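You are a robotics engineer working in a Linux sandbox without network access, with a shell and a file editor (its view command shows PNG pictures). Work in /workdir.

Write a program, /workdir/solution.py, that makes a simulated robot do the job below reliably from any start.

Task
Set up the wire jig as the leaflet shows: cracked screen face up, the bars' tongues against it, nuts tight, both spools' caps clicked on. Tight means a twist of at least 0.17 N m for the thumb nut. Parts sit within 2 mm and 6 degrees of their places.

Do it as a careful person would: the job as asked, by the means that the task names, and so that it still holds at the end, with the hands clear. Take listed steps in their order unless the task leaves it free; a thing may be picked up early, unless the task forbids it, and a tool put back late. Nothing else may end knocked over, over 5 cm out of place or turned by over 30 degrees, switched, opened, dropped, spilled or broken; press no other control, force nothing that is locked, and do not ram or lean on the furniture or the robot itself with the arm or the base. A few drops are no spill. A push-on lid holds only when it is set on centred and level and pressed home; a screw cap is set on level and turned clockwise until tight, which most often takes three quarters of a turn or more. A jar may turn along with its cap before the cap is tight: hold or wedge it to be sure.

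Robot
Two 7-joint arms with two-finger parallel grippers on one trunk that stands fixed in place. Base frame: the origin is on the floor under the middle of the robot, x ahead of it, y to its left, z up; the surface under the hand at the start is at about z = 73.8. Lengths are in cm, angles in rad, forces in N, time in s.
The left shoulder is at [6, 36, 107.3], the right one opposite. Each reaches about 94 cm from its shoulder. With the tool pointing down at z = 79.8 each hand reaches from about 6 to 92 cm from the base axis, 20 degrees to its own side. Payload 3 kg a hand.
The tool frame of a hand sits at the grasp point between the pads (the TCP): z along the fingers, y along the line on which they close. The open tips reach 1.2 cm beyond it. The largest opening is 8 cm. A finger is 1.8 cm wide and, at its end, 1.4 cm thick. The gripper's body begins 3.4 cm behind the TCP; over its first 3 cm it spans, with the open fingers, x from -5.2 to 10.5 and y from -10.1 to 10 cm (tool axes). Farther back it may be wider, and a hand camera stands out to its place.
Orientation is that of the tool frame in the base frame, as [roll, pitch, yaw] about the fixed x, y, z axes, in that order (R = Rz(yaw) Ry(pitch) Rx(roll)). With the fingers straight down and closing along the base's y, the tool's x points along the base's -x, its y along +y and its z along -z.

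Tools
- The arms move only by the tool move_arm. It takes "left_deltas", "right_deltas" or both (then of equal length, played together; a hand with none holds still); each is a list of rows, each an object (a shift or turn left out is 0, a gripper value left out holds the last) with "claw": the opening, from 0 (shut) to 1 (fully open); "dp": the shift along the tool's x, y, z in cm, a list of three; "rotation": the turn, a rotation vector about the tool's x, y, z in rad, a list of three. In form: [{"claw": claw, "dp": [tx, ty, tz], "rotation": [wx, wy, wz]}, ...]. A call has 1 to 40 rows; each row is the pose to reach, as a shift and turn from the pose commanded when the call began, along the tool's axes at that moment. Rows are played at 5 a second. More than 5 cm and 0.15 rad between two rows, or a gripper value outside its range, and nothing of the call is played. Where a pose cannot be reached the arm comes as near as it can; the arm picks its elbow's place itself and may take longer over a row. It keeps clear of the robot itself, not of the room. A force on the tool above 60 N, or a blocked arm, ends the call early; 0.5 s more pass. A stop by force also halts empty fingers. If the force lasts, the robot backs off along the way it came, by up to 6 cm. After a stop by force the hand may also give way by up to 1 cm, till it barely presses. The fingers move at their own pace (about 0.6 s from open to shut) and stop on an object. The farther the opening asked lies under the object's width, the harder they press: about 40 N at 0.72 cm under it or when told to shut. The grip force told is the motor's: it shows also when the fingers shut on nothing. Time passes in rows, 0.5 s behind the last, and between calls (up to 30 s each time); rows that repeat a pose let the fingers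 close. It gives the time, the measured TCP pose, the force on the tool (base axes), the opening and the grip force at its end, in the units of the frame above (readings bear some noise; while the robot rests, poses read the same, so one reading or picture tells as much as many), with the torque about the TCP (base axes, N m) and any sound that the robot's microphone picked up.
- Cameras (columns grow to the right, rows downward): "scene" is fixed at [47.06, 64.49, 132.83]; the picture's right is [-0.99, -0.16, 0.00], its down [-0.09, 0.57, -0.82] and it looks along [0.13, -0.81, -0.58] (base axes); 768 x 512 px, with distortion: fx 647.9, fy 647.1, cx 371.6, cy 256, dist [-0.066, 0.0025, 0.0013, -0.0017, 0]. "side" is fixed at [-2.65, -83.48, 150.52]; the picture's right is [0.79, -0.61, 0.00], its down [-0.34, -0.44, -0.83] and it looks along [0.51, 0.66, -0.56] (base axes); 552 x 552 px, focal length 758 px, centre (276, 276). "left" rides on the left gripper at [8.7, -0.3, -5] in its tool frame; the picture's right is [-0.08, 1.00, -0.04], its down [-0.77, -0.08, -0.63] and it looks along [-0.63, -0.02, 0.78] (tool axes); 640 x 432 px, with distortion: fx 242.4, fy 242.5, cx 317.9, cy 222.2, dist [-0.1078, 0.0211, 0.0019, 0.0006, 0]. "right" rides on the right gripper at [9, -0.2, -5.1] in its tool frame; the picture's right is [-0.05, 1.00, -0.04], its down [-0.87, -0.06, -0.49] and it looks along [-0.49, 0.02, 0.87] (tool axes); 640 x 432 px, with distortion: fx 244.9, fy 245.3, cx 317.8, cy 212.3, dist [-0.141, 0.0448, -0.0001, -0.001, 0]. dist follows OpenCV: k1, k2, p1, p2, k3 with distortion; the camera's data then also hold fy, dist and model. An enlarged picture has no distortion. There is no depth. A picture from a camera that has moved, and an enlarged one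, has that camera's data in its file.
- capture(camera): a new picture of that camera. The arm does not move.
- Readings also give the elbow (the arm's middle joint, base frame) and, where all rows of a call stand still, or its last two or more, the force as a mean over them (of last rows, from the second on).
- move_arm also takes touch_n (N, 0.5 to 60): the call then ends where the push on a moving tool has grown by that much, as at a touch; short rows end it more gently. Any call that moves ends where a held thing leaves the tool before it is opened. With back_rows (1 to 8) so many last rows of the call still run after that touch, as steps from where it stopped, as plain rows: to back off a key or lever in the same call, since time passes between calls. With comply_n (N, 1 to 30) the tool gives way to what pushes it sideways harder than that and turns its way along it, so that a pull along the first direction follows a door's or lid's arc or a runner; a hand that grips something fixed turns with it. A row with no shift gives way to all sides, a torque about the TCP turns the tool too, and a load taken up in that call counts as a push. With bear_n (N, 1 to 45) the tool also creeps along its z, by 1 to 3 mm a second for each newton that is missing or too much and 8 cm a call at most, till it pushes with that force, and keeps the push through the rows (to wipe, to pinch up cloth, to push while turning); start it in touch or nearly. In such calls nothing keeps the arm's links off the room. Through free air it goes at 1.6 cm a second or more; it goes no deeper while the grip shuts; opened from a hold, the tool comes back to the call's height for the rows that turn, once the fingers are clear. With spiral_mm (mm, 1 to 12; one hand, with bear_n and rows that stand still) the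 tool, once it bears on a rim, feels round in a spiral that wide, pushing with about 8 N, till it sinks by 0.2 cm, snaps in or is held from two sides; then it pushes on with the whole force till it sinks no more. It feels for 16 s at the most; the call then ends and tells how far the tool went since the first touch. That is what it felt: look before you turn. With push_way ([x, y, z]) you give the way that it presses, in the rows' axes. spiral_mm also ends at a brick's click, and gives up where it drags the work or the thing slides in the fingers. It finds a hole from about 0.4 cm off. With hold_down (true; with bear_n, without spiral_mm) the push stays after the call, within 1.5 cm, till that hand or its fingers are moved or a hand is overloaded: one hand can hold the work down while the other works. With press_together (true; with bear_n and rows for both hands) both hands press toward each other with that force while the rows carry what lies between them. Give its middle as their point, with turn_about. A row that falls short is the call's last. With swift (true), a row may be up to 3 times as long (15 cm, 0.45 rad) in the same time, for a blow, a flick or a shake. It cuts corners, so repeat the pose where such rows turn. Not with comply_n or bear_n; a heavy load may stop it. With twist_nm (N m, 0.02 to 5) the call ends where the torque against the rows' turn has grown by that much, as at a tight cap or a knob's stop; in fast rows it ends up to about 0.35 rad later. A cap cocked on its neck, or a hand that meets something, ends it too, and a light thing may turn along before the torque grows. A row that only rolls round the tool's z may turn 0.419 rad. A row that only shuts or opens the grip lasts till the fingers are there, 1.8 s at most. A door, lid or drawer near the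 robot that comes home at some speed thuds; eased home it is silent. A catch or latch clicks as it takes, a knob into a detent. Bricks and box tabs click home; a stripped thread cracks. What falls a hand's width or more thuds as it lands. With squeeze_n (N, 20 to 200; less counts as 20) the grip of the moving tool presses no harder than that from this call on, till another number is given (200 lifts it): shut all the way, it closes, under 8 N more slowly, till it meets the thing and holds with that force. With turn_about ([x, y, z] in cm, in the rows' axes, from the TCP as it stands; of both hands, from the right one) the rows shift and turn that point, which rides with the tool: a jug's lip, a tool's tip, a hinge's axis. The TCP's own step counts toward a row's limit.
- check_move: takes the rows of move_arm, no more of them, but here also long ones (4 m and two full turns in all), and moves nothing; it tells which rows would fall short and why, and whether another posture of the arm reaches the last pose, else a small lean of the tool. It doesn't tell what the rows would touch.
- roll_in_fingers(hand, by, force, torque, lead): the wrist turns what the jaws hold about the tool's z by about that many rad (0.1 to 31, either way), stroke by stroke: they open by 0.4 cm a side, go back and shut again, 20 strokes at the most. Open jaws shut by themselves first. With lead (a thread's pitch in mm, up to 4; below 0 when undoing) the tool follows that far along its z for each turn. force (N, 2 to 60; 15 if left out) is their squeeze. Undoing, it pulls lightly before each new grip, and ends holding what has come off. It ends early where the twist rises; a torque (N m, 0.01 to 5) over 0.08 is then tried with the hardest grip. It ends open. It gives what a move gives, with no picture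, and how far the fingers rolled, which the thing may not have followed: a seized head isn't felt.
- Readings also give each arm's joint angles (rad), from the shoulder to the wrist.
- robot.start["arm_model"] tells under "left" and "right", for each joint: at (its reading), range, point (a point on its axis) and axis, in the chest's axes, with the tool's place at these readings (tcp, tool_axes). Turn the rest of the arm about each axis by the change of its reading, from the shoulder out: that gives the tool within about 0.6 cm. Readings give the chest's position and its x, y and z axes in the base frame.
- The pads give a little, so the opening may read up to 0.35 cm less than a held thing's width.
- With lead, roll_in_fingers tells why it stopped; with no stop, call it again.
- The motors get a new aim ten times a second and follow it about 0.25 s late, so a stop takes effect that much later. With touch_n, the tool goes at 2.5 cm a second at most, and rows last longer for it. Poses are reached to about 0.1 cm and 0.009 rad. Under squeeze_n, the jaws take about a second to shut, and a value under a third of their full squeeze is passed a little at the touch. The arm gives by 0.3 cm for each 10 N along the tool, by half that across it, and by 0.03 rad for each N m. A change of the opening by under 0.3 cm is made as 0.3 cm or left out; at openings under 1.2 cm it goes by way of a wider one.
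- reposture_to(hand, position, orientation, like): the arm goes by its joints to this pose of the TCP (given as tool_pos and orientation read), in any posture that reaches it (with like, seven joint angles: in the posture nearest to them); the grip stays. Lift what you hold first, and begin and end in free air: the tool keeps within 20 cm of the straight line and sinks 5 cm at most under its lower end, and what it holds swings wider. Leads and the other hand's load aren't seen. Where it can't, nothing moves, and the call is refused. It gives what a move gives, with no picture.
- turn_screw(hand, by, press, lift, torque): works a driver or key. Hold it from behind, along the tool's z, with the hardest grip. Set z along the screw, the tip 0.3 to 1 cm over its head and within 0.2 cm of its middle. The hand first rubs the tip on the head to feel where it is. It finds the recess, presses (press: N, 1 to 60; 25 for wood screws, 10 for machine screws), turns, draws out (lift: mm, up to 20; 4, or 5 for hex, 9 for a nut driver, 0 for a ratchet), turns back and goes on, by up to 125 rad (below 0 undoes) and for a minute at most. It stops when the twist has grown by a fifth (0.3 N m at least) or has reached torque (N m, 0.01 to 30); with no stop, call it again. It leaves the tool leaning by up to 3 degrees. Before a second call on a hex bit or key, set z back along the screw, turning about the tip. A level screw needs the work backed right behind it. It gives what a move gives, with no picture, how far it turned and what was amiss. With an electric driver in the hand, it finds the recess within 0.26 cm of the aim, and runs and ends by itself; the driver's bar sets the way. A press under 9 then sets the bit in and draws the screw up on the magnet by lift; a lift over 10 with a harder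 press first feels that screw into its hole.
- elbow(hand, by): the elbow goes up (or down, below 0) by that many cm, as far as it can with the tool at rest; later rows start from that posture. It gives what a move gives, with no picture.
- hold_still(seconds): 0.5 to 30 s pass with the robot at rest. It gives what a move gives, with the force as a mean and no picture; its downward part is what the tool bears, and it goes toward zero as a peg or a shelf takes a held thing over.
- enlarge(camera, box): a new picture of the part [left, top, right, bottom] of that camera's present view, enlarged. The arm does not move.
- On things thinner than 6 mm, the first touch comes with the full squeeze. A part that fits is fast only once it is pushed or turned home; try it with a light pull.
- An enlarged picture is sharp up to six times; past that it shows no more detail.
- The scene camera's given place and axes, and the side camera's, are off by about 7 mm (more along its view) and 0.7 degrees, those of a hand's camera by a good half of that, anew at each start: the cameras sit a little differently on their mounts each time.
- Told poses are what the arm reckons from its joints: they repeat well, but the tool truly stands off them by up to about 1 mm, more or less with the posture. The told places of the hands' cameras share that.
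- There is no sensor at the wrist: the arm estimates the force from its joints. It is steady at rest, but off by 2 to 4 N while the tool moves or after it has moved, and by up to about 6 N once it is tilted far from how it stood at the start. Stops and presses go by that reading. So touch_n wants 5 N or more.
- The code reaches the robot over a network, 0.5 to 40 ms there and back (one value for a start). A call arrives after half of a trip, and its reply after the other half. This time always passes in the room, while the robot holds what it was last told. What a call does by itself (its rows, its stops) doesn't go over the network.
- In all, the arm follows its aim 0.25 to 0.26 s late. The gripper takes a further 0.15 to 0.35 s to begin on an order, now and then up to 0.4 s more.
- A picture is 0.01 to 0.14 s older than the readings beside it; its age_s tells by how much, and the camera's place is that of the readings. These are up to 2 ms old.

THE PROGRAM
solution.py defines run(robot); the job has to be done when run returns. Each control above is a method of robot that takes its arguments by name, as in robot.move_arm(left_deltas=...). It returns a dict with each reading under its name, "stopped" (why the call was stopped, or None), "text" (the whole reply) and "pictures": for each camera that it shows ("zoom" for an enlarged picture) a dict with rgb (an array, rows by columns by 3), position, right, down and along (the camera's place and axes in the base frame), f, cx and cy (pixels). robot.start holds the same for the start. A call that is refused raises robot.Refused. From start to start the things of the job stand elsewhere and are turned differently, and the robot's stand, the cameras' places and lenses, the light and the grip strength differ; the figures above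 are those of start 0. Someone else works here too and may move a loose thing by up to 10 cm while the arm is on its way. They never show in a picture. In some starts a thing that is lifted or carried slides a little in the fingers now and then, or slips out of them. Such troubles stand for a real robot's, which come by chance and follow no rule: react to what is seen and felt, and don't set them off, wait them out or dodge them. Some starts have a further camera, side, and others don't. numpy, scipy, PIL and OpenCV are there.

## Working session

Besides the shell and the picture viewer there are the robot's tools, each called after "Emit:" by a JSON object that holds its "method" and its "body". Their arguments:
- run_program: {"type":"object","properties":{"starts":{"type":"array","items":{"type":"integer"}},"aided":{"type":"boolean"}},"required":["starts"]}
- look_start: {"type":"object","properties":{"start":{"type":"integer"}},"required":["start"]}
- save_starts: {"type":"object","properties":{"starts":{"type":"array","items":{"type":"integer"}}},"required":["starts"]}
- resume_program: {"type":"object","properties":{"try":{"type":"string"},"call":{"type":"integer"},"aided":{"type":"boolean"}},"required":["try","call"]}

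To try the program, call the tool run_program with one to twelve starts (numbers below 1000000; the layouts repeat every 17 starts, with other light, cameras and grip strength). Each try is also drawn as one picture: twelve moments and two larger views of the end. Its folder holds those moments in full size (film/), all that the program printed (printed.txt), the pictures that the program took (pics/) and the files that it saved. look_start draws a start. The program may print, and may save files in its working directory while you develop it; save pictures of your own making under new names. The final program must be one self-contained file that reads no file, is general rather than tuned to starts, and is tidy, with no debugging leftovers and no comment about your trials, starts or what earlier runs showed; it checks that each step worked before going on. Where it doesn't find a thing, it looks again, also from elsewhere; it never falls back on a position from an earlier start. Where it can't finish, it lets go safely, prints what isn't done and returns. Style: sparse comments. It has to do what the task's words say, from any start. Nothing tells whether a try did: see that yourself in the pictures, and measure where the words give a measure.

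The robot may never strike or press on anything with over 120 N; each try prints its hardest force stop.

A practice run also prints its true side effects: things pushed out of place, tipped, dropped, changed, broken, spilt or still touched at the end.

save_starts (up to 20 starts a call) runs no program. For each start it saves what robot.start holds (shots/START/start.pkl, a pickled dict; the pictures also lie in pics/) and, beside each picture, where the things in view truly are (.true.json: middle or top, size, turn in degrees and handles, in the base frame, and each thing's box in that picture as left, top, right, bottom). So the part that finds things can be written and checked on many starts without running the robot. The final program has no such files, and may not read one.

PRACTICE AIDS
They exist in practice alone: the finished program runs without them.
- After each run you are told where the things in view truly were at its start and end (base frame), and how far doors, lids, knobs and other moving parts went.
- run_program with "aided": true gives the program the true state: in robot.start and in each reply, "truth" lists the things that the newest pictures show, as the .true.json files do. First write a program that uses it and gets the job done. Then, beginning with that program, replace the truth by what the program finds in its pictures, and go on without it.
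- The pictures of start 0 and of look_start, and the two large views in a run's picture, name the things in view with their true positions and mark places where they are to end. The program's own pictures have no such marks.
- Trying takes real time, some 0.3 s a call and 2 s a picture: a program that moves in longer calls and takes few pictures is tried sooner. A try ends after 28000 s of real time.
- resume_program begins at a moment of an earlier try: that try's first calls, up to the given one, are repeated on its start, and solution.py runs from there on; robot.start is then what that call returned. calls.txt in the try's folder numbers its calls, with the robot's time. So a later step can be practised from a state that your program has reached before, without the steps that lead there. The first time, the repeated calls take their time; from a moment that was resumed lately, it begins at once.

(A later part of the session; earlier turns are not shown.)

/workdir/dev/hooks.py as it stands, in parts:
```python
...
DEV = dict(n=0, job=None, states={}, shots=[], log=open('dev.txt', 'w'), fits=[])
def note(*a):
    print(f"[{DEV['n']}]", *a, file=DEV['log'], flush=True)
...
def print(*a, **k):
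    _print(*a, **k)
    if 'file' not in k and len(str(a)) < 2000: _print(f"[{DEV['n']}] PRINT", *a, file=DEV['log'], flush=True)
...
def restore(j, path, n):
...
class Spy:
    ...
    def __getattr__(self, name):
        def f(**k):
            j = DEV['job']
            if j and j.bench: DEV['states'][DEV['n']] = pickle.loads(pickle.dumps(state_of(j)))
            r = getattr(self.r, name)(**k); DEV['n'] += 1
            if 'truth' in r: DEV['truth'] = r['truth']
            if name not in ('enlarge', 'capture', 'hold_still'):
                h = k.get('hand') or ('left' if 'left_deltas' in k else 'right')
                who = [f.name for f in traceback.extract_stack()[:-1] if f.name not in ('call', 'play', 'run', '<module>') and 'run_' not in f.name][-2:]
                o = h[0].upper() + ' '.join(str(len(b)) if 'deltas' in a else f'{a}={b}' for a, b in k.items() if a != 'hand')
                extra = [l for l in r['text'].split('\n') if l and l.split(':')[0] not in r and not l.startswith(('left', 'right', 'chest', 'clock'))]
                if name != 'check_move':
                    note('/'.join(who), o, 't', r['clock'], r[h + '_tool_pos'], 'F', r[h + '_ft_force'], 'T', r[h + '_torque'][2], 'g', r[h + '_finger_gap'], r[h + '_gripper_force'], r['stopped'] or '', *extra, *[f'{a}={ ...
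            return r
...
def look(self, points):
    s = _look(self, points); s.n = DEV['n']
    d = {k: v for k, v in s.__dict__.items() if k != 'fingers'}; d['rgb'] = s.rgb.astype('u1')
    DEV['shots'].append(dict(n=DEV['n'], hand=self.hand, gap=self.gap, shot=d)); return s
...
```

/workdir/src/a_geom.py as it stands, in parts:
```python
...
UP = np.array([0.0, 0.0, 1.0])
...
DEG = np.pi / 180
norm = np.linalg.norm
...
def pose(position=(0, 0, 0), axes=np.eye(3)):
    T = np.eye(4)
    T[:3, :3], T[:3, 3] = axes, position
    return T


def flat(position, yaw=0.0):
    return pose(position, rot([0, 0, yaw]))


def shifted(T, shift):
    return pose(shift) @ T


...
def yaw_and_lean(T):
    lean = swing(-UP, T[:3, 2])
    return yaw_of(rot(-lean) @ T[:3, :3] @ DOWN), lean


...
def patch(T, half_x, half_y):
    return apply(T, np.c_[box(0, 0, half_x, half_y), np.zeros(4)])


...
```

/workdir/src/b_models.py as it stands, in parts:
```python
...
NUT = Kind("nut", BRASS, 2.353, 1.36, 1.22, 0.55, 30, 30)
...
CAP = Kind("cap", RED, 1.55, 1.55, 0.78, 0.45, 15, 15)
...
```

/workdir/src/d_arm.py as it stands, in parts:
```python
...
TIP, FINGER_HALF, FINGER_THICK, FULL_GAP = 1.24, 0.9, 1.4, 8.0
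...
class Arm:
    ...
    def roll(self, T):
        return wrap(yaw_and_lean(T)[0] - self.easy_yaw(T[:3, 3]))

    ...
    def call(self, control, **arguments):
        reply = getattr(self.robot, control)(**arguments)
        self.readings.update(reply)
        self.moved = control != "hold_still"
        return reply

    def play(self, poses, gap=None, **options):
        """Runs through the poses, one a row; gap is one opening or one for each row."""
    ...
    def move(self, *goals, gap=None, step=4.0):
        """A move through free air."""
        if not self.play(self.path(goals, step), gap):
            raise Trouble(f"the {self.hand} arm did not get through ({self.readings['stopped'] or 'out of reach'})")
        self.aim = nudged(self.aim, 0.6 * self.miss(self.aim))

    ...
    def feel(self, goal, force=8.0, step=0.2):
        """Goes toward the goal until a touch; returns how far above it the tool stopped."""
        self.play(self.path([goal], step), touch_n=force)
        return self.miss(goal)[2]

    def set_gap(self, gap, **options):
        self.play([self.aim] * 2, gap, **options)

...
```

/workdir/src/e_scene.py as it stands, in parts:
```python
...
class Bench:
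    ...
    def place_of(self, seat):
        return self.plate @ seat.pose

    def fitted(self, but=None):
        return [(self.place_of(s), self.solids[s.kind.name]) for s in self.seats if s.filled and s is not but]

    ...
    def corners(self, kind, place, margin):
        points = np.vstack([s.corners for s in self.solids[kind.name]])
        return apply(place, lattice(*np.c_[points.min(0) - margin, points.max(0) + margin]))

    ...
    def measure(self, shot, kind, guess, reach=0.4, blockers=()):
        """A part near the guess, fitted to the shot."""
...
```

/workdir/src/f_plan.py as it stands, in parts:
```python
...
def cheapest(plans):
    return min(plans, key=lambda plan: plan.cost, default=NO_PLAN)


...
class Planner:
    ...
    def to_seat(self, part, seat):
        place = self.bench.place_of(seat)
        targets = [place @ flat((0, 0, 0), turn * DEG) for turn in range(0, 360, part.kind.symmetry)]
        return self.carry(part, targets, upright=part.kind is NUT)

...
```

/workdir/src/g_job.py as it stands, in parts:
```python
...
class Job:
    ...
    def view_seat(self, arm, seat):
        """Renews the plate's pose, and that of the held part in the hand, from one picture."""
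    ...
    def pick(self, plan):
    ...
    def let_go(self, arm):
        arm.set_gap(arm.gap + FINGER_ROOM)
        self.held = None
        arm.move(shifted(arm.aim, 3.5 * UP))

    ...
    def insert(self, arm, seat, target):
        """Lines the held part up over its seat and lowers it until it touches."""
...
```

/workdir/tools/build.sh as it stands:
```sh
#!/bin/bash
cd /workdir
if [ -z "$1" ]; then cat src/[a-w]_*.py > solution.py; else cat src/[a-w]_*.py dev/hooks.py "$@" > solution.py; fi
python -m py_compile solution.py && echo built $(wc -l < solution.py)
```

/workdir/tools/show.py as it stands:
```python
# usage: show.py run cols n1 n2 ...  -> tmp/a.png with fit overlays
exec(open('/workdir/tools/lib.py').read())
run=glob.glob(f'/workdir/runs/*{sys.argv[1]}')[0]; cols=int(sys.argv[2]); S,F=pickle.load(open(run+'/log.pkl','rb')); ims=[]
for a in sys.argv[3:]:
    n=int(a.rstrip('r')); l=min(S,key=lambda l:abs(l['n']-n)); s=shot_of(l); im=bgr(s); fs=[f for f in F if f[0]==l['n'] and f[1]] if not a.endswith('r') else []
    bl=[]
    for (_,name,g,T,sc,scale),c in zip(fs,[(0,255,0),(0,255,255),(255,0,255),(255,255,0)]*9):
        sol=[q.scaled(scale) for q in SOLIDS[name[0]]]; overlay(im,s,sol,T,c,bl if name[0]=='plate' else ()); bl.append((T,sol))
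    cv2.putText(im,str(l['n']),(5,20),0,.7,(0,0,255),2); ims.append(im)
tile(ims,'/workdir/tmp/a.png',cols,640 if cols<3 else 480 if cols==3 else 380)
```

```bash
cd /workdir && grep -vE "^(left|right|chest)|park" runs/015_start0/dev.txt | cut -c1-520; python tools/show.py 015_start0 2 160 169 173 177
```

```text
[150] g/spiral L2 bear_n=8 spiral_mm=3 push_way=[-0.22505550283358264, -0.005449150940987524, 0.9743307074080881] t 238.9 [65.35, -12.06, 77.45] F [0.9, -1.6, 2.6] T 0.07 g 1.31 18.6 stopped in row 2 (left hand): it sank and bears again, or is held from two sides; the commanded pose is now the measured one
[150] er_gap: 2.24
the left tool went since the first touch: [-0.11, -0.03, -0.53]
stopped in row 2 (left hand): it sank and bears again, or is held from two sides; the commanded pose is now the measured one
[151] let_go/set_gap L2 t 240.2 [65.35, -12.05, 77.44] F [0.8, -1.1, 2.1] T 0.08 g 2.21 0.0 
[152] let_go/move L1 t 240.9 [65.33, -12.03, 80.94] F [0.9, -1.6, 1.1] T -0.09 g 2.21 0.2 
[154]    fit ['plate'] 0.70 [69.247 -2.373 75.72 ] d [ 0.014  0.016 -0.037] r [ 0.1 -0.1  0. ]
[154]    fit ['bar'] 0.75 [ 65.556 -10.844  75.707] d [-0.058  0.041 -0.012] r [ 0.1 -0.1 -0.1]
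[154] PLAN far left nut 1.8223675876407526 right 0
[156] travel/move R14 t 251.9 [61.27, -22.62, 79.63] F [-0.2, 2.1, 1.8] T 0.04 g 5.34 0.1 
[158]    fit ['nut'] 0.94 [ 61.274 -22.51   74.372] d [-0.07  -0.004  0.023] r [0.3 0.  0.6]
[159] pick/move R1 t 254.2 [61.2, -22.6, 78.17] F [0.4, 1.4, 2.4] T 0.08 g 3.33 0.1 
[160] pick/feel R6 touch_n=8 t 255.9 [61.26, -22.61, 76.18] F [1.5, 0.6, 3.1] T 0.03 g 3.33 0.2 
[161] pick/set_gap R2 squeeze_n=20 t 257.4 [61.25, -22.61, 76.19] F [1.5, 0.4, 3.2] T 0.02 g 2.3 17.9 
[162] g/set_gap R2 squeeze_n=200 t 258.3 [61.25, -22.61, 76.19] F [1.5, 0.5, 3.3] T 0.01 g 2.24 37.9 
[163] travel/move R11 t 261.1 [72.8, 6.0, 80.96] F [-0.6, 1.8, 2.9] T -0.03 g 2.24 37.4 
[165]    fit ['nut'] 0.95 [72.846  6.053 79.086] d [-0.006  0.012  0.013] r [ 0.1 -0.   0.2]
[165]    fit ['plate'] 0.77 [69.255 -2.458 75.765] d [ 0.007 -0.085  0.045] r [ 0.  -0.1 -0.1]
[166] settle/move R1 t 262.9 [72.89, 5.94, 80.34] F [-2.7, 1.9, 1.9] T 0.01 g 2.24 38.3 
[168]    fit ['nut'] 0.91 [72.881  5.978 78.53 ] d [ 0.001 -0.005  0.005] r [-0.  -0.   0.1]
[168]    fit ['plate'] 0.84 [69.203 -2.476 75.787] d [-0.052 -0.018  0.022] r [ 0.  -0.1 -0.1]
[169] insert/feel R11 touch_n=6 t 266.2 [72.88, 5.97, 79.03] F [-0.7, 2.3, 1.1] T 0.18 g 2.24 37.3 stopped in row 8 (right hand): the force on the tool changed by as much as was asked; the commanded pose now lies on the row's line, as far along as the tool got
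[169] PRINT far left nut 0.49
[171]    fit ['nut'] 0.92 [72.91   6.066 77.203] d [ 0.008  0.03  -0.001] r [0.2 0.  1.1]
[171]    fit ['plate'] 0.77 [69.24  -2.441 75.766] d [ 0.037  0.035 -0.021] r [-0.  0. -0.]
[171] seat [72.91   6.055 76.721]
[172] g Rby=6.28 lead=1.0 torque=0.25 t 295.4 [72.86, 6.0, 78.92] F [-0.3, 2.0, 2.7] T -0.07 g 3.62 0.1 
[172] 73]
fingers rolled: 6.283
strokes: 4
[174] [{'name': 'thumb nut', 'centre': [73.9, -21.7, 75.1], 'size': [2.4, 2.4, 1.4], 'yaw': -139.0, 'tilt': 0, 'foot_top_z': [74.4, 75.7]}, {'name': 'thumb nut', 'centre': [69.4, -28.1, 75.1], 'size': [2.4, 2.4, 1.4], 'yaw': -37.0, 'tilt': 0, 'foot_top_z': [74.4, 75.7]}, {'name': 'thumb nut', 'centre': [72.9, 6.1, 77.8], 'size': [2.4, 2.4, 1.4], 'yaw': 13.0, 'tilt': 0, 'foot_top_z': [77.1, 78.5]}, {'name': 'thumb nut', 'centre': [60.6, -30.1, 75.1], 'size': [2.4, 2.4, 1.4], 'yaw': -59.0, 'tilt': 0, 'foot_top_z': [7
[175] g Rby=6.28 lead=1.0 torque=0.25 t 325.6 [72.85, 6.05, 78.84] F [-0.5, 1.4, 1.9] T 0.0 g 3.52 0.1 
[175] -1.735]
fingers rolled: 6.283
strokes: 4
[177] [{'name': 'thumb nut', 'centre': [73.9, -21.7, 75.1], 'size': [2.4, 2.4, 1.4], 'yaw': -139.0, 'tilt': 0, 'foot_top_z': [74.4, 75.7]}, {'name': 'thumb nut', 'centre': [69.4, -28.1, 75.1], 'size': [2.4, 2.4, 1.4], 'yaw': -37.0, 'tilt': 0, 'foot_top_z': [74.4, 75.7]}, {'name': 'thumb nut', 'centre': [72.9, 6.1, 77.7], 'size': [2.4, 2.4, 1.4], 'yaw': 13.0, 'tilt': 0, 'foot_top_z': [77.0, 78.4]}, {'name': 'thumb nut', 'centre': [60.6, -30.1, 75.1], 'size': [2.4, 2.4, 1.4], 'yaw': -59.0, 'tilt': 0, 'foot_top_z': [7
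```

View /workdir/tmp/a.png

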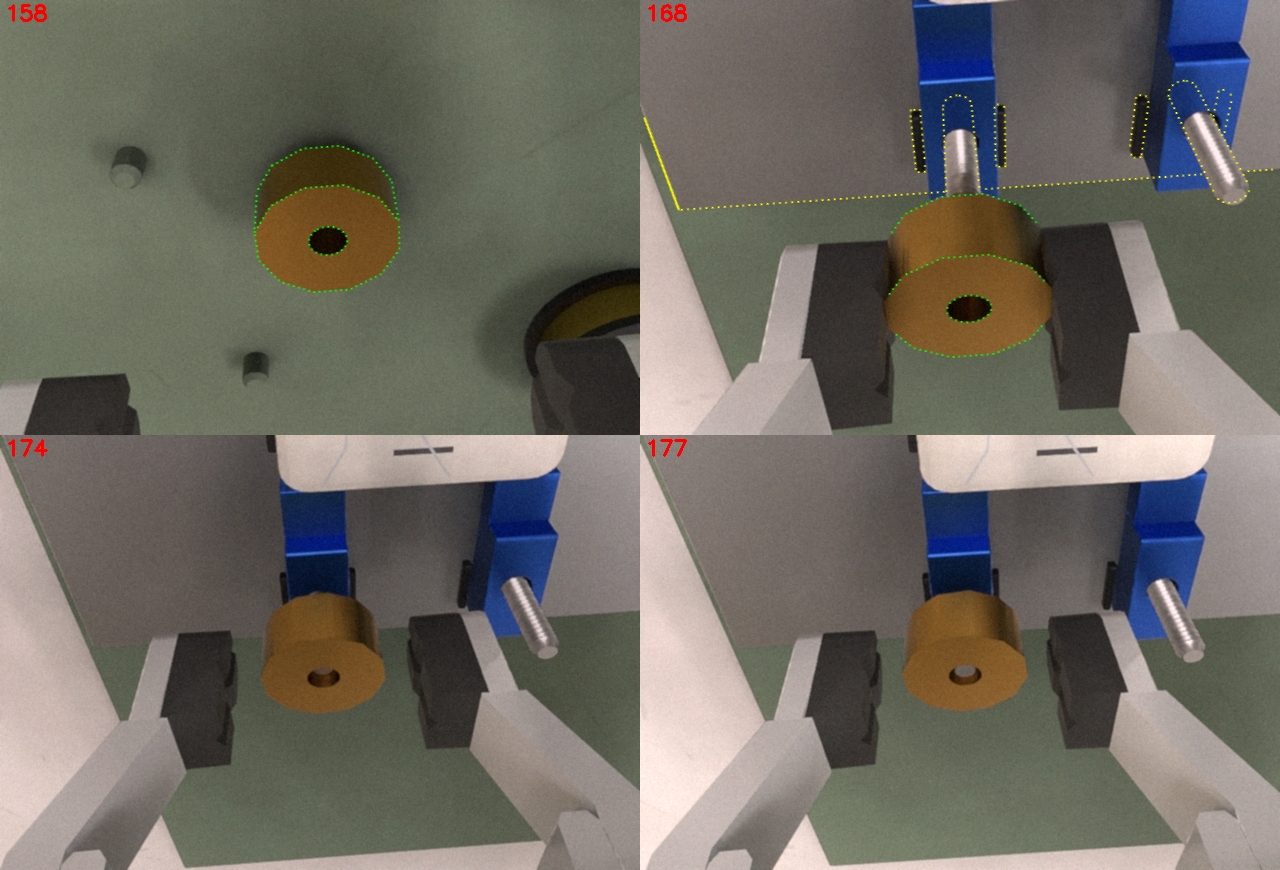

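```bash
cd /workdir && cat > dev/x4.py <<'EOF'
def spiral(a,n=8,mm=3):
    a.play([a.aim]*2,bear_n=n,spiral_mm=mm,push_way=(-a.aim[2,:3]).tolist()); a.aim=a.tool
def tr(name,P):
    note('TRUTH',[t for t in DEV['truth'] if name in t['name'] and norm(np.array(t['centre'][:2])-P[:2,3])<2])
@dev
def run(robot):
    j=Job(robot); L,R=j.arms; restore(j,'/workdir/runs/015_start0/state.pkl',177); B=j.bench; a=R; seat=B.seats[5]; j.held=None
    r=a.call('roll_in_fingers',hand=a.hand,by=31,lead=1.0,torque=.25); note(r['text'][-400:], [k for k in r]); a.aim=a.tool
    a.look(B.corners(NUT,B.place_of(seat),2)); tr('nut',B.place_of(seat))
    seat.filled=True; a.move(shifted(a.aim,3.5*UP))
    s=j.view_seat(a,seat); p=B.measure(s,seat.kind,B.place_of(seat),.3,B.fitted(seat))
    for seat in (B.seats[9],B.seats[11]):
        parts=[p for p in B.loose if p.kind is seat.kind]
        plan=cheapest(j.planner.to_seat(p,seat) for p in parts); a=plan.arm
        note('PLAN',seat.label,plan.cost,plan.arm.hand,plan.grip.pitch)
        j.pick(plan); h=j.insert(plan.arm,seat,plan.target); print(seat.label,round(h,2))
        j.view_seat(plan.arm,seat); note('seat',B.place_of(seat)[:3,3]); tr(seat.kind.name,B.place_of(seat))
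        if h>seat.lead_in-.3: spiral(a)
        if seat.kind is CAP:
            for k in range(12):
                a.play([shifted(a.aim,-.15*UP)]); note(a.readings['text'].split('\n')[-1])
        j.let_go(a); seat.filled=True
        s=j.view_seat(a,seat); p=B.measure(s,seat.kind,B.place_of(seat),.3,B.fitted(seat)); tr(seat.kind.name,B.place_of(seat))
EOF
tools/build.sh dev/x4.py
```

```text
built 1138
```

Emit:
{"method": "resume_program", "body": {"try": "015_start0", "call": 177, "aided": true}}

```text
start 0: the program ran to its end; ended at 456 s after 61 calls; force stops 0; side effects: the hand isn't clear of wj cap1; picture: runs/016_start0/film.png
truly, at the start (base frame, cm): cracked screen middle [54.0, 0.6, 75.2], turned -33.0 degrees; clamp bar middle [82.3, 12.9, 74.7], turned -179.0 degrees; clamp bar middle [73.7, 13.2, 74.9], turned 36.0 degrees; clamp bar middle [65.0, 20.2, 74.9], turned -156.0 degrees; clamp bar middle [60.6, 19.9, 74.9], turned -107.0 degrees; wire spool middle [57.9, -15.6, 75.0], turned -37.0 degrees; wire spool middle [53.9, -25.8, 75.0], turned 82.0 degrees; thumb nut middle [73.9, -21.7, 75.1], turned -139.0 degrees; thumb nut middle [69.4, -28.1, 75.1], turned -37.0 degrees; thumb nut middle [61.3, -22.5, 75.1], turned -10.0 degrees; thumb nut middle [60.6, -30.1, 75.1], turned -59.0 degrees; spindle cap middle [48.4, -20.6, 75.2], turned -31.0 degrees; spindle cap middle [45.2, -25.0, 75.2], turned 158.0 degrees; jig board middle [63.2, -1.4, 74.4], turned -99.0 degrees; wire jig plate middle [69.2, -2.4, 76.4], turned -99.0 degrees; spray cap middle [63.7, -52.3, 75.2], turned 26.0 degrees
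truly, at the end (base frame, cm): cracked screen middle [69.1, -2.4, 76.3], turned -9.0 degrees; clamp bar middle [65.6, -10.4, 76.2], turned -98.0 degrees; clamp bar middle [72.5, 5.6, 76.2], turned 82.0 degrees; clamp bar middle [68.1, 6.2, 76.2], turned 82.0 degrees; clamp bar middle [70.1, -11.1, 76.2], turned -99.0 degrees; wire spool middle [75.0, -3.4, 76.7], turned -82.0 degrees; wire spool middle [53.9, -25.8, 75.0], turned 82.0 degrees; thumb nut middle [74.0, -21.7, 75.1], turned -139.0 degrees; thumb nut middle [69.4, -28.1, 75.1], turned -37.0 degrees; thumb nut middle [72.6, 6.1, 77.4], turned 42.0 degrees; thumb nut middle [60.6, -30.1, 75.1], turned -59.0 degrees; spindle cap middle [48.4, -20.6, 75.2], turned -31.0 degrees; spindle cap middle [75.1, -3.3, 78.2], turned -171.0 degrees; wire jig plate middle [69.1, -2.4, 76.3], turned -98.0 degrees; jig board middle [63.3, -1.4, 74.4], turned -99.0 degrees; wire jig leaflet middle [95.0, -11.7, 87.8], turned -100.0 degrees
far spool -0.01
far cap 0.13
```

```bash
cd /workdir && sed -i "s/r\['stopped'\] or '', \*extra/(r['stopped'] or '').split('; the commanded')[0].replace('the force on the tool changed by as much as was asked','touch'), *[l for l in extra if not l.startswith('stopped')]/" dev/hooks.py; grep -vE "^(left|right|chest)|park|travel|pick/|\] (left|right)_" runs/016_start0/dev.txt | sed 's/; the commanded.*//' | cut -c1-560; python tools/show.py 016_start0 2 186 202 224 238
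```

```text
[180] g Rby=31 lead=1.0 torque=0.25 t 391.7 [72.59, 5.96, 78.67] F [0.1, 3.3, 1.3] T 0.05 g 3.52 0.1 
[180] 1.922]
fingers rolled: 18.326
strokes: 7 ['stopped', 'text', 'clock', 'left_tool_pos', 'left_orientation', 'left_ft_force', 'left_mean force', 'left_torque', 'left_finger_gap', 'left_gripper_force', 'left_joint angles', 'left_elbow', 'right_tool_pos', 'right_orientation', 'right_ft_force', 'right_mean force', 'right_torque', 'right_finger_gap', 'right_gripper_force', 'right_joint angles', 'right_elbow', 'chest position', 'chest axes', 'fingers rolled', 'strokes', 'truth', 'pictures']
[182] TRUTH [{'name': 'thumb nut', 'centre': [72.6, 6.1, 77.4], 'size': [2.4, 2.4, 1.4], 'yaw': 42.0, 'tilt': 0, 'foot_top_z': [76.7, 78.1]}]
[183] g/move R1 t 393.4 [72.5, 6.01, 81.98] F [-0.2, 2.5, 0.8] T 0.03 g 3.52 0.0 
[185]    fit ['plate'] 0.44 [69.185 -2.308 75.761] d [-0.055  0.133 -0.006] r [0.  0.  0.7]
[185]    fit ['nut'] 0.95 [72.601  6.107 76.71 ] d [-0.151 -0.125 -0.006] r [-0.1 -0.1  5.9]
[185] PLAN far spool 1.4102320243905129 right 0
[188]    fit ['spool'] 0.91 [ 57.875 -15.585  74.395] d [-0.058  0.036  0.021] r [ 0.1 -0.1 -0. ]
[194]    fit ['spool'] 0.95 [75.165 -3.209 79.163] d [ 0.013  0.002 -0.001] r [ 0.1 -0.2  0.1]
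[194]    fit ['plate'] 0.71 [69.009 -2.429 75.776] d [-0.176 -0.122  0.016] r [ 0.  -0.  -0.3]
[195] settle/move R1 t 411.4 [75.05, -3.44, 80.09] F [0.9, 0.7, -1.2] T 0.13 g 3.9 19.1 
[196] settle/move R2 t 413.0 [74.96, -3.3, 80.05] F [0.5, 1.1, -0.6] T 0.11 g 3.9 19.1 
[197] settle/move R2 t 414.0 [74.98, -3.41, 80.01] F [-0.9, 1.8, 0.3] T 0.13 g 3.9 19.0 
[199]    fit ['spool'] 0.94 [74.904 -3.358 78.594] d [ 0.006 -0.    -0.002] r [0. 0. 0.]
[199]    fit ['plate'] 0.77 [68.966 -2.482 75.773] d [-0.043 -0.053 -0.004] r [0.  0.  0.3]
[200] insert/feel R15 touch_n=6 t 418.6 [74.99, -3.45, 77.47] F [-0.2, 0.9, 4.8] T 0.11 g 3.9 19.0 
[200] PRINT far spool -0.01
[202]    fit ['spool'] 0.79 [74.955 -3.408 76.046] d [-0.001 -0.001  0.005] r [-0.  -0.2 -0. ]
[202]    fit ['plate'] 0.64 [68.951 -2.512 75.758] d [-0.014 -0.029 -0.014] r [0.  0.  0.3]
[202] seat [74.933 -3.384 76.05 ]
[202] TRUTH [{'name': 'wire spool', 'centre': [75.0, -3.4, 76.7], 'size': [4.1, 4.1, 1.3], 'yaw': -82.0, 'tilt': 0, 'foot_top_z': [76.0, 77.3]}]
[203] let_go/set_gap R2 t 421.3 [74.98, -3.45, 77.47] F [-0.4, 1.3, 0.0] T 0.1 g 4.8 0.0 
[204] let_go/move R1 t 422.0 [74.91, -3.53, 80.61] F [-0.8, 1.7, 0.0] T -0.02 g 4.8 0.0 
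[206]    fit ['plate'] 0.63 [69.022 -2.459 75.763] d [0.07  0.053 0.005] r [ 0.  -0.  -0.5]
[206]    fit ['spool'] 0.93 [74.962 -3.431 76.055] d [-0.034 -0.053 -0.   ] r [-0.  -0.2  0. ]
[206] TRUTH [{'name': 'wire spool', 'centre': [75.0, -3.4, 76.7], 'size': [4.1, 4.1, 1.3], 'yaw': -82.0, 'tilt': 0, 'foot_top_z': [76.0, 77.3]}]
[206] PLAN far cap 0.17898707556024662 right 0
[209]    fit ['cap'] 0.81 [ 45.168 -24.968  74.381] d [-0.074 -0.003  0.028] r [ 0.1 -0.1  0. ]
[215]    fit ['cap'] 0.95 [75.    -3.34  79.227] d [0.015 0.032 0.029] r [0.  0.2 0. ]
[215]    fit ['plate'] 0.65 [69.038 -2.522 75.779] d [ 0.016 -0.063  0.016] r [-0.  -0.   0.3]
[216] settle/move R1 t 438.4 [75.04, -3.49, 80.45] F [-1.9, 2.8, 1.3] T -0.01 g 1.47 17.7 
[217] settle/move R2 t 439.3 [74.97, -3.46, 80.36] F [-0.3, 1.6, 1.3] T -0.02 g 1.47 18.2 
[219]    fit ['cap'] 0.93 [74.947 -3.425 78.629] d [-0.005 -0.014  0.009] r [-0.  -0.1 -0. ]
[219]    fit ['plate'] 0.71 [69.037 -2.505 75.782] d [-0.001  0.017  0.003] r [-0.  -0.  -0.1]
[220] insert/feel R8 touch_n=6 t 442.7 [75.01, -3.42, 79.18] F [-0.6, 0.7, 2.6] T 0.03 g 1.47 17.7 stopped in row 8 (right hand): the force on the tool changed by as much as was asked
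[220] PRINT far cap 0.13
[222]    fit ['cap'] 0.97 [75.024 -3.371 77.472] d [ 0.     0.013 -0.006] r [-0.   0.1 -0. ]
[222]    fit ['plate'] 0.62 [69.037 -2.547 75.797] d [ 0.    -0.042  0.015] r [-0. -0. -0.]
[222] seat [75.016 -3.441 77.405]
[222] TRUTH [{'name': 'spindle cap', 'centre': [75.0, -3.3, 78.2], 'size': [1.6, 1.6, 1.6], 'yaw': -173.0, 'tilt': 0, 'foot_top_z': [77.5, 79.0]}]
[223] g R1 t 444.5 [75.0, -3.48, 79.16] F [0.4, 1.0, 5.8] T 0.0 g 1.47 18.1 
[223] chest axes: [[1.0, 0.0, 0.0001], [0.0, 1.0, 0.0], [-0.0001, 0.0, 1.0]]
[224] g R1 t 445.2 [75.05, -3.46, 79.16] F [-1.1, 0.9, 7.1] T 0.0 g 1.47 17.5 
[224] chest axes: [[1.0, 0.0, 0.0001], [0.0, 1.0, 0.0], [-0.0001, 0.0, 1.0]]
[225] g R1 t 445.9 [75.05, -3.46, 79.16] F [-0.1, 1.2, 8.2] T -0.02 g 1.47 17.7 
[225] chest axes: [[1.0, 0.0, 0.0002], [0.0, 1.0, 0.0], [-0.0002, 0.0, 1.0]]
[226] g R1 t 446.6 [75.05, -3.45, 79.15] F [-1.7, 0.4, 11.6] T -0.01 g 1.47 18.0 
[226] chest axes: [[1.0, 0.0, 0.0003], [0.0, 1.0, 0.0], [-0.0003, 0.0, 1.0]]
[227] g R1 t 447.4 [75.05, -3.45, 79.15] F [-2.9, -0.3, 13.5] T -0.02 g 1.47 17.4 
[227] chest axes: [[1.0, 0.0, 0.0003], [0.0, 1.0, 0.0], [-0.0003, 0.0, 1.0]]
[228] g R1 t 448.1 [75.05, -3.45, 79.13] F [-4.6, -1.1, 16.8] T -0.01 g 1.47 17.0 
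[228] chest axes: [[1.0, 0.0, 0.0005], [0.0, 1.0, 0.0], [-0.0005, 0.0, 1.0]]
[229] g R1 t 448.8 [75.05, -3.45, 79.13] F [-5.6, -1.6, 18.5] T -0.01 g 1.47 17.3 
[229] chest axes: [[1.0, 0.0, 0.0005], [0.0, 1.0, 0.0], [-0.0005, 0.0, 1.0]]
[230] g R1 t 449.5 [75.06, -3.44, 79.12] F [-7.5, -2.5, 22.0] T 0.0 g 1.47 17.6 
[230] chest axes: [[1.0, 0.0, 0.0007], [0.0, 1.0, 0.0001], [-0.0007, -0.0001, 1.0]]
[231] g R1 t 450.2 [75.07, -3.44, 79.12] F [-8.7, -3.2, 23.8] T -0.01 g 1.47 18.2 
[231] chest axes: [[1.0, 0.0, 0.0007], [0.0, 1.0, 0.0001], [-0.0007, -0.0001, 1.0]]
[232] g R1 t 451.0 [75.08, -3.43, 79.11] F [-10.6, -4.1, 27.2] T -0.02 g 1.47 18.1 
[232] chest axes: [[1.0, 0.0, 0.0009], [0.0, 1.0, 0.0001], [-0.0009, -0.0001, 1.0]]
[233] g R1 t 451.7 [75.09, -3.43, 79.11] F [-11.3, -2.9, 28.5] T -0.01 g 1.47 18.0 
[233] chest axes: [[1.0, 0.0, 0.0009], [0.0, 1.0, 0.0001], [-0.0009, -0.0001, 1.0]]
[234] g R1 t 452.4 [75.1, -3.42, 79.1] F [-13.2, -3.8, 32.1] T -0.01 g 1.47 17.2 
[234] chest axes: [[1.0, 0.0, 0.001], [0.0, 1.0, 0.0001], [-0.001, -0.0001, 1.0]]
[235] let_go/set_gap R2 t 454.6 [75.09, -3.44, 79.13] F [-0.3, 1.8, 1.8] T -0.04 g 2.37 0.1 
[236] let_go/move R1 t 455.4 [74.94, -3.45, 80.82] F [-1.3, 1.1, 2.4] T -0.06 g 2.37 0.0 
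[238]    fit ['plate'] 0.75 [69.104 -2.544 75.819] d [0.066 0.004 0.022] r [ 0.  -0.  -0.1]
[238]    fit ['cap'] 0.90 [75.101 -3.374 77.449] d [0.021 0.076 0.022] r [-0.1 -0.   0. ]
[238] TRUTH [{'name': 'spindle cap', 'centre': [75.1, -3.3, 78.2], 'size': [1.6, 1.6, 1.6], 'yaw': -171.0, 'tilt': 0, 'foot_top_z': [77.5, 79.0]}]
```

View /workdir/tmp/a.png

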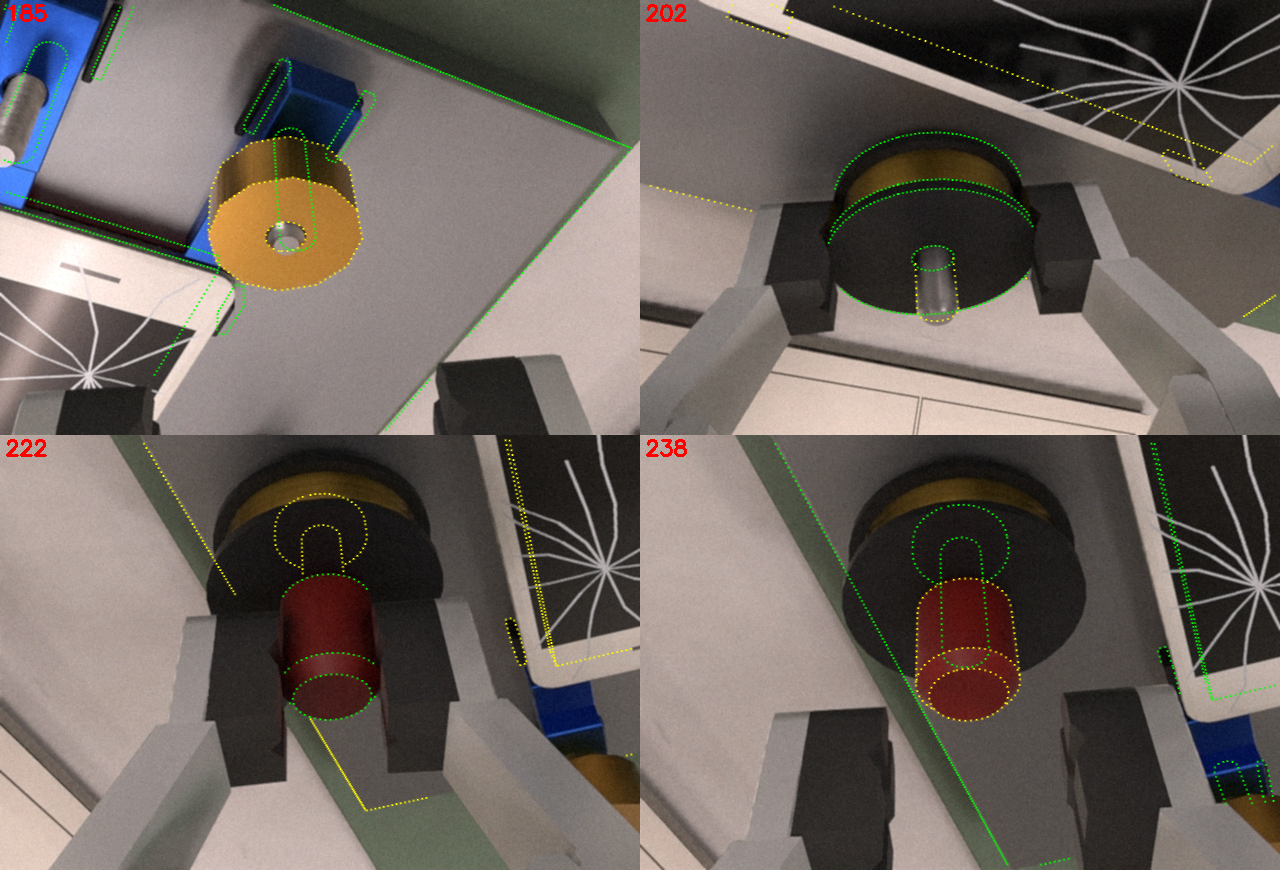

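```bash
cd /workdir && grep -E "^\[(220|200|235|236)\] (insert|let_go)" runs/016_start0/dev.txt | cut -c100-700; grep -ic -E "click|sound|micro" runs/016_start0/dev.txt; sed -n '178,182p' runs/016_start0/calls.txt
```

```text
stopped in row 8 (right hand): the force on the tool changed by as much as was asked; the commanded pose now lies on the row's line, as far along as the tool got


0
178 326.7 s capture
179 326.7 s capture
180 391.7 s roll_in_fingers
181 392.7 s hold_still
182 392.7 s enlarge
```

```bash
cd /workdir && python - <<'EOF'
s=open('dev/hooks.py').read()
s=s.replace("if l and l.split(':')[0] not in r and not l.startswith","if l and not l.startswith").replace(", *[f'{a}={b}' for a, b in r.items() if 'sound' in a or 'heard' in a]",", *[a for a in r if not a.startswith(('left', 'right', 'chest', 'clock', 'text', 'stopped', 'truth', 'pict', 'the '))]")
s=s.replace("f'{a}={b}' for a, b in k.items() if a != 'hand')","f'{a}={np.round(b, 2)}' for a, b in k.items() if a != 'hand')")
open('dev/hooks.py','w').write(s)
EOF
cat > dev/x5.py <<'EOF'
def tr(name,P):
    note('TRUTH',[t for t in DEV['truth'] if name in t['name'] and norm(np.array(t['centre'][:2])-P[:2,3])<2])
@dev
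def run(robot):
    j=Job(robot); L,R=j.arms; restore(j,'/workdir/runs/016_start0/state.pkl',219); B=j.bench; a=R; seat=B.seats[11]
    for k in range(11): a.play([shifted(a.aim,-.15*UP)])
    for k in range(10): a.play([shifted(a.aim,.15*UP)])
    a.look(B.corners(CAP,B.place_of(seat),2)); tr('cap',B.place_of(seat))
    a.feel(shifted(a.aim,-3*UP),12)
    j.let_go(a); top=pose(B.place_of(seat)[:3,3]+UP*(1.66+TIP),a.aim[:3,:3]); a.move(shifted(top,UP),gap=0); a.set_gap(0)
    a.feel(shifted(top,-UP),6)
    for n in (20,35,45): a.play([a.aim]*8,bear_n=n); a.aim=a.tool
    a.move(shifted(top,2*UP),gap=4)
    a.look(B.corners(CAP,B.place_of(seat),2)); tr('cap',B.place_of(seat))
EOF
tools/build.sh dev/x5.py
```

```text
built 1129
```

Emit:
{"method": "resume_program", "body": {"try": "016_start0", "call": 219, "aided": true}}

```text
start 0: the program ran to its end; ended at 475 s after 37 calls; force stops 0; side effects: the hand isn't clear of wj spool0; picture: runs/017_start0/film.png
truly, at the start (base frame, cm): cracked screen middle [54.0, 0.6, 75.2], turned -33.0 degrees; clamp bar middle [82.3, 12.9, 74.7], turned -179.0 degrees; clamp bar middle [73.7, 13.2, 74.9], turned 36.0 degrees; clamp bar middle [65.0, 20.2, 74.9], turned -156.0 degrees; clamp bar middle [60.6, 19.9, 74.9], turned -107.0 degrees; wire spool middle [57.9, -15.6, 75.0], turned -37.0 degrees; wire spool middle [53.9, -25.8, 75.0], turned 82.0 degrees; thumb nut middle [73.9, -21.7, 75.1], turned -139.0 degrees; thumb nut middle [69.4, -28.1, 75.1], turned -37.0 degrees; thumb nut middle [61.3, -22.5, 75.1], turned -10.0 degrees; thumb nut middle [60.6, -30.1, 75.1], turned -59.0 degrees; spindle cap middle [48.4, -20.6, 75.2], turned -31.0 degrees; spindle cap middle [45.2, -25.0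, 75.2], turned 158.0 degrees; jig board middle [63.2, -1.4, 74.4], turned -99.0 degrees; wire jig plate middle [69.2, -2.4, 76.4], turned -99.0 degrees; spray cap middle [63.7, -52.3, 75.2], turned 26.0 degrees
truly, at the end (base frame, cm): cracked screen middle [69.2, -2.4, 76.3], turned -9.0 degrees; clamp bar middle [65.6, -10.4, 76.2], turned -98.0 degrees; clamp bar middle [72.6, 5.6, 76.2], turned 82.0 degrees; clamp bar middle [68.1, 6.2, 76.2], turned 82.0 degrees; clamp bar middle [70.1, -11.1, 76.2], turned -99.0 degrees; wire spool middle [75.1, -3.4, 76.7], turned -87.0 degrees; wire spool middle [53.9, -25.8, 75.0], turned 82.0 degrees; thumb nut middle [74.0, -21.7, 75.1], turned -139.0 degrees; thumb nut middle [69.4, -28.1, 75.1], turned -37.0 degrees; thumb nut middle [72.7, 6.1, 77.4], turned 42.0 degrees; thumb nut middle [60.7, -30.1, 75.1], turned -59.0 degrees; spindle cap middle [48.4, -20.6, 75.2], turned -31.0 degrees; spindle cap middle [75.1, -3.3, 78.1], turned -171.0 degrees; wire jig plate middle [69.1, -2.4, 76.3], turned -98.0 degrees; jig board middle [63.3, -1.4, 74.4], turned -99.0 degrees; wire jig leaflet middle [95.0, -11.7, 87.8], turned -100.0 degrees
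```

```bash
cd /workdir && cut -c1-260 runs/017_start0/dev.txt
```

```text
[222] g R1 t 441.9 [74.98, -3.58, 80.18] F [0.2, 1.2, 2.3] T 0.04 g 1.5 18.4 
[223] g R1 t 442.6 [74.99, -3.55, 80.04] F [0.5, 0.9, 2.4] T 0.05 g 1.5 18.5 
[224] g R1 t 443.3 [74.99, -3.52, 79.97] F [1.0, 1.6, 3.1] T 0.06 g 1.5 18.5 
[225] g R1 t 444.1 [74.95, -3.49, 79.72] F [0.9, 2.4, 2.2] T 0.09 g 1.5 18.6 
[226] g R1 t 444.8 [74.97, -3.52, 79.65] F [1.5, 2.9, 2.4] T 0.07 g 1.5 18.4 
[227] g R1 t 445.5 [75.0, -3.51, 79.45] F [1.4, 2.8, 2.0] T 0.04 g 1.5 18.7 
[228] g R1 t 446.2 [75.0, -3.53, 79.25] F [1.2, 3.3, 1.4] T 0.05 g 1.5 18.3 
[229] g R1 t 446.9 [75.0, -3.54, 79.2] F [0.8, 3.3, 2.9] T 0.06 g 1.5 18.5 
[230] g R1 t 447.6 [75.02, -3.51, 79.22] F [-0.5, 1.2, 5.3] T 0.06 g 1.5 18.3 
[231] g R1 t 448.4 [75.0, -3.52, 79.22] F [0.9, 1.4, 8.3] T 0.07 g 1.5 18.9 
[232] g R1 t 449.1 [75.03, -3.5, 79.22] F [0.1, 2.7, 9.3] T 0.05 g 1.5 19.1 
[233] g R1 t 449.8 [75.01, -3.52, 79.22] F [0.6, 2.9, 8.2] T 0.05 g 1.5 18.4 
[234] g R1 t 450.5 [75.0, -3.52, 79.22] F [1.3, 1.7, 6.7] T 0.05 g 1.5 18.4 
[235] g R1 t 451.2 [75.01, -3.52, 79.22] F [0.1, 1.5, 4.0] T 0.06 g 1.5 18.6 
[236] g R1 t 452.0 [74.97, -3.52, 79.24] F [2.9, 4.6, 0.5] T 0.04 g 1.5 18.8 
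[237] g R1 t 452.7 [74.97, -3.5, 79.32] F [2.7, 5.0, -0.1] T 0.08 g 1.5 18.4 
[238] g R1 t 453.4 [74.96, -3.53, 79.45] F [1.6, 2.7, -0.1] T 0.02 g 1.5 18.4 
[239] g R1 t 454.1 [74.97, -3.54, 79.71] F [1.3, 1.7, 1.2] T 0.01 g 1.5 19.2 
[240] g R1 t 454.9 [74.95, -3.53, 79.81] F [0.5, 1.3, 1.3] T -0.06 g 1.5 18.5 
[241] g R1 t 455.6 [74.97, -3.54, 80.07] F [-0.5, 0.9, 1.2] T -0.06 g 1.5 18.0 
[242] g R1 t 456.3 [74.97, -3.53, 80.14] F [-0.7, 1.0, 1.7] T -0.1 g 1.5 18.5 
[244] TRUTH [{'name': 'spindle cap', 'centre': [75.0, -3.4, 79.2], 'size': [1.6, 1.6, 1.6], 'yaw': -171.0, 'tilt': 0, 'foot_top_z': [78.4, 80.0]}]
[245] g/feel R16 touch_n=12 t 459.9 [75.02, -3.52, 79.19] F [-0.2, 1.3, 2.8] T 0.09 g 1.5 18.9 stopped in row 10 (right hand): touch
[246] let_go/set_gap R2 t 461.0 [74.91, -3.53, 79.21] F [0.1, 1.4, 1.5] T 0.04 g 2.4 0.0 
[247] let_go/move R1 t 461.9 [74.94, -3.56, 82.65] F [1.7, 2.9, 1.8] T 0.02 g 2.4 0.0 
[248] g/move R1 t 463.2 [74.98, -3.48, 81.31] F [0.3, 2.4, 0.5] T -0.01 g 0.0 27.4 
[249] g/set_gap R2 t 464.2 [74.96, -3.48, 81.27] F [0.3, 2.3, 0.3] T 0.01 g 0.0 27.6 
[250] g/feel R11 touch_n=6 t 466.2 [74.97, -3.53, 80.25] F [-1.4, 2.9, 1.7] T 0.01 g 0.0 28.1 stopped in row 8 (right hand): touch
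[251] g R8 bear_n=20 t 468.4 [75.03, -3.48, 80.2] F [-7.8, -0.6, 19.7] T 0.01 g 0.0 28.1 
[252] g R8 bear_n=35 t 470.5 [75.08, -3.45, 80.09] F [-14.6, -3.6, 34.2] T -0.05 g 0.0 27.4  heard: snap heard
[253] g R8 bear_n=45 t 472.6 [75.16, -3.46, 80.08] F [-17.3, -5.4, 43.9] T -0.01 g 0.0 27.4 
[254] g/move R1 t 473.9 [74.83, -3.49, 79.62] F [-0.5, 3.7, 0.6] T -0.08 g 4.0 0.1 
[256] TRUTH [{'name': 'spindle cap', 'centre': [75.1, -3.3, 78.1], 'size': [1.6, 1.6, 1.6], 'yaw': -171.0, 'tilt': 0, 'foot_top_z': [77.3, 78.9]}]
```

```bash
cd /workdir && cat > dev/x6.py <<'EOF'
def tr(a,name,P):
    a.look(patch(P,3,3)); note('TRUTH',[(t['centre'],t['yaw']) for t in DEV['truth'] if name in t['name'] and norm(np.array(t['centre'][:2])-P[:2,3])<2], round(yaw_and_lean(a.tool)[0]/DEG,1))
@dev
def run(robot):
    j=Job(robot); L,R=j.arms; restore(j,'/workdir/runs/016_start0/state.pkl',182); B=j.bench; a=R; seat=B.seats[5]; P=B.place_of(seat)
    a.call('roll_in_fingers',hand=a.hand,by=6,lead=1.0,torque=.25); a.aim=a.tool; tr(a,'nut',P); note(a.roll(a.aim))
    a.move(a.aim@flat((0,0,0),-np.pi/2 if a.roll(a.aim)<0 else 0))
    a.set_gap(0,squeeze_n=200)
    for k in range(24):
        a.play([a.aim@flat((0,0,0),.04)]*2)
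        if k%6==5: tr(a,'nut',P)
    a.set_gap(3.5); tr(a,'nut',P)
EOF
tools/build.sh dev/x6.py
```

```text
built 1127
```

Emit:
{"method": "resume_program", "body": {"try": "016_start0", "call": 182, "aided": true}}

```text
start 0: the program ran to its end; ended at 448 s after 42 calls; force stops 0; side effects: the hand isn't clear of wj bar2; picture: runs/018_start0/film.png
truly, at the start (base frame, cm): cracked screen middle [54.0, 0.6, 75.2], turned -33.0 degrees; clamp bar middle [82.3, 12.9, 74.7], turned -179.0 degrees; clamp bar middle [73.7, 13.2, 74.9], turned 36.0 degrees; clamp bar middle [65.0, 20.2, 74.9], turned -156.0 degrees; clamp bar middle [60.6, 19.9, 74.9], turned -107.0 degrees; wire spool middle [57.9, -15.6, 75.0], turned -37.0 degrees; wire spool middle [53.9, -25.8, 75.0], turned 82.0 degrees; thumb nut middle [73.9, -21.7, 75.1], turned -139.0 degrees; thumb nut middle [69.4, -28.1, 75.1], turned -37.0 degrees; thumb nut middle [61.3, -22.5, 75.1], turned -10.0 degrees; thumb nut middle [60.6, -30.1, 75.1], turned -59.0 degrees; spindle cap middle [48.4, -20.6, 75.2], turned -31.0 degrees; spindle cap middle [45.2, -25.0, 75.2], turned 158.0 degrees; jig board middle [63.2, -1.4, 74.4], turned -99.0 degrees; wire jig plate middle [69.2, -2.4, 76.4], turned -99.0 degrees; spray cap middle [63.7, -52.3, 75.2], turned 26.0 degrees
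truly, at the end (base frame, cm): cracked screen middle [69.0, -2.5, 76.3], turned -9.0 degrees; clamp bar middle [65.5, -10.4, 76.2], turned -98.0 degrees; clamp bar middle [72.5, 5.5, 76.2], turned 81.0 degrees; clamp bar middle [68.0, 6.2, 76.2], turned 82.0 degrees; clamp bar middle [69.9, -11.1, 76.2], turned -99.0 degrees; wire spool middle [57.9, -15.6, 75.0], turned -37.0 degrees; wire spool middle [53.9, -25.8, 75.0], turned 82.0 degrees; thumb nut middle [73.9, -21.7, 75.1], turned -139.0 degrees; thumb nut middle [69.4, -28.1, 75.1], turned -37.0 degrees; thumb nut middle [72.6, 6.1, 77.4], turned -40.0 degrees; thumb nut middle [60.6, -30.1, 75.1], turned -59.0 degrees; spindle cap middle [48.4, -20.6, 75.2], turned -31.0 degrees; spindle cap middle [45.2, -24.9, 75.2], turned 158.0 degrees; wire jig plate middle [69.0, -2.5, 76.3], turned -99.0 degrees; jig board middle [63.3, -1.4, 74.4], turned -99.0 degrees; wire jig leaflet middle [95.0, -11.7, 87.8], turned -100.0 degrees
```

```bash
cd /workdir && cut -c1-330 runs/018_start0/dev.txt
```

```text
[185] g Rby=6 lead=1.0 torque=0.25 t 415.9 [72.6, 5.95, 78.52] F [-1.4, 2.2, 1.8] T 0.01 g 3.52 0.1 the twist at the wrist rose to the torque asked for fingers rolled: 0.977 strokes: 2 fingers rolled strokes
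[187] TRUTH [([72.6, 6.1, 77.4], -7.0)] 105.3
[187] 0.4892811430983759
[188] g/move R1 t 417.6 [72.6, 5.95, 78.52] F [-1.5, 2.1, 1.8] T 0.0 g 3.52 0.0 
[189] g/set_gap R2 squeeze_n=200 t 418.9 [72.6, 5.95, 78.52] F [-0.9, 3.7, 1.8] T 0.11 g 2.18 39.5 
[190] g R2 t 419.9 [72.58, 5.95, 78.52] F [-1.2, 3.8, 2.2] T 0.33 g 2.18 40.1 
[191] g R2 t 420.8 [72.57, 5.95, 78.52] F [-0.7, 3.8, 2.7] T 0.25 g 2.18 40.4 
[192] g R2 t 421.7 [72.57, 5.95, 78.51] F [1.0, 3.2, 1.8] T 0.38 g 2.18 40.2 
[193] g R2 t 422.6 [72.56, 5.94, 78.51] F [0.0, 3.2, 1.0] T 0.22 g 2.18 39.7 
[194] g R2 t 423.5 [72.56, 5.94, 78.51] F [-3.9, -1.3, 2.7] T 0.46 g 2.18 40.0 
[195] g R2 t 424.5 [72.56, 5.95, 78.51] F [-2.7, -0.3, 3.0] T 0.56 g 2.18 39.8 
[197] TRUTH [([72.6, 6.1, 77.4], -19.0)] 91.8
[198] g R2 t 426.4 [72.56, 5.95, 78.51] F [-1.1, 1.4, 1.8] T 0.39 g 2.18 39.8 
[199] g R2 t 427.3 [72.56, 5.95, 78.51] F [-1.1, 2.2, 1.2] T 0.4 g 2.18 39.8 
[200] g R2 t 428.2 [72.55, 5.95, 78.51] F [1.1, 3.3, 1.1] T 0.32 g 2.18 40.2 
[201] g R2 t 429.3 [72.56, 5.95, 78.51] F [-3.5, 1.8, 4.0] T 0.64 g 2.21 39.6 
[202] g R2 t 430.2 [72.56, 5.95, 78.51] F [-6.6, 1.0, 4.2] T 0.42 g 2.21 39.8 
[203] g R2 t 431.1 [72.56, 5.94, 78.51] F [-0.1, 3.2, 3.0] T 0.52 g 2.21 39.9 
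[205] TRUTH [([72.6, 6.1, 77.4], -31.0)] 78.4
[206] g R2 t 433.1 [72.56, 5.94, 78.5] F [-2.4, 1.2, 4.7] T 0.6 g 2.21 40.0 
[207] g R2 t 434.0 [72.57, 5.95, 78.5] F [-3.0, 1.6, 2.9] T 0.47 g 2.21 39.9 
[208] g R2 t 435.6 [72.56, 5.94, 78.5] F [0.7, 0.9, 2.0] T 0.2 g 2.24 39.7 
[209] g R2 t 436.6 [72.57, 5.96, 78.51] F [1.6, 0.5, 2.0] T 0.37 g 2.24 39.9 
[210] g R2 t 437.5 [72.57, 5.99, 78.5] F [3.2, 2.8, 2.3] T 0.49 g 2.27 39.5 
[211] g R2 t 438.4 [72.58, 6.01, 78.49] F [1.9, 3.4, 2.3] T 0.36 g 2.3 40.1 
[213] TRUTH [([72.6, 6.1, 77.4], -37.0)] 64.8
[214] g R2 t 440.4 [72.57, 5.99, 78.49] F [-1.7, 1.6, 4.5] T 0.56 g 2.3 39.6 
[215] g R2 t 441.3 [72.57, 5.98, 78.49] F [-2.4, 0.9, 3.4] T 0.57 g 2.3 39.8 
[216] g R2 t 442.2 [72.56, 5.98, 78.49] F [3.2, 2.1, 2.4] T 0.26 g 2.3 39.9 
[217] g R2 t 443.1 [72.56, 5.98, 78.49] F [1.0, -0.2, 2.7] T 0.33 g 2.34 39.8 
[218] g R2 t 444.0 [72.55, 5.97, 78.49] F [1.6, -1.7, 1.8] T 0.34 g 2.34 39.8 
[219] g R2 t 445.0 [72.56, 5.98, 78.49] F [2.2, 1.2, 1.5] T 0.22 g 2.34 40.0 
[221] TRUTH [([72.6, 6.1, 77.4], -40.0)] 51.1
[222] g/set_gap R2 t 447.3 [72.55, 5.99, 78.5] F [0.9, 1.4, 1.5] T 0.03 g 3.55 0.1 
[224] TRUTH [([72.6, 6.1, 77.4], -40.0)] 50.5
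```

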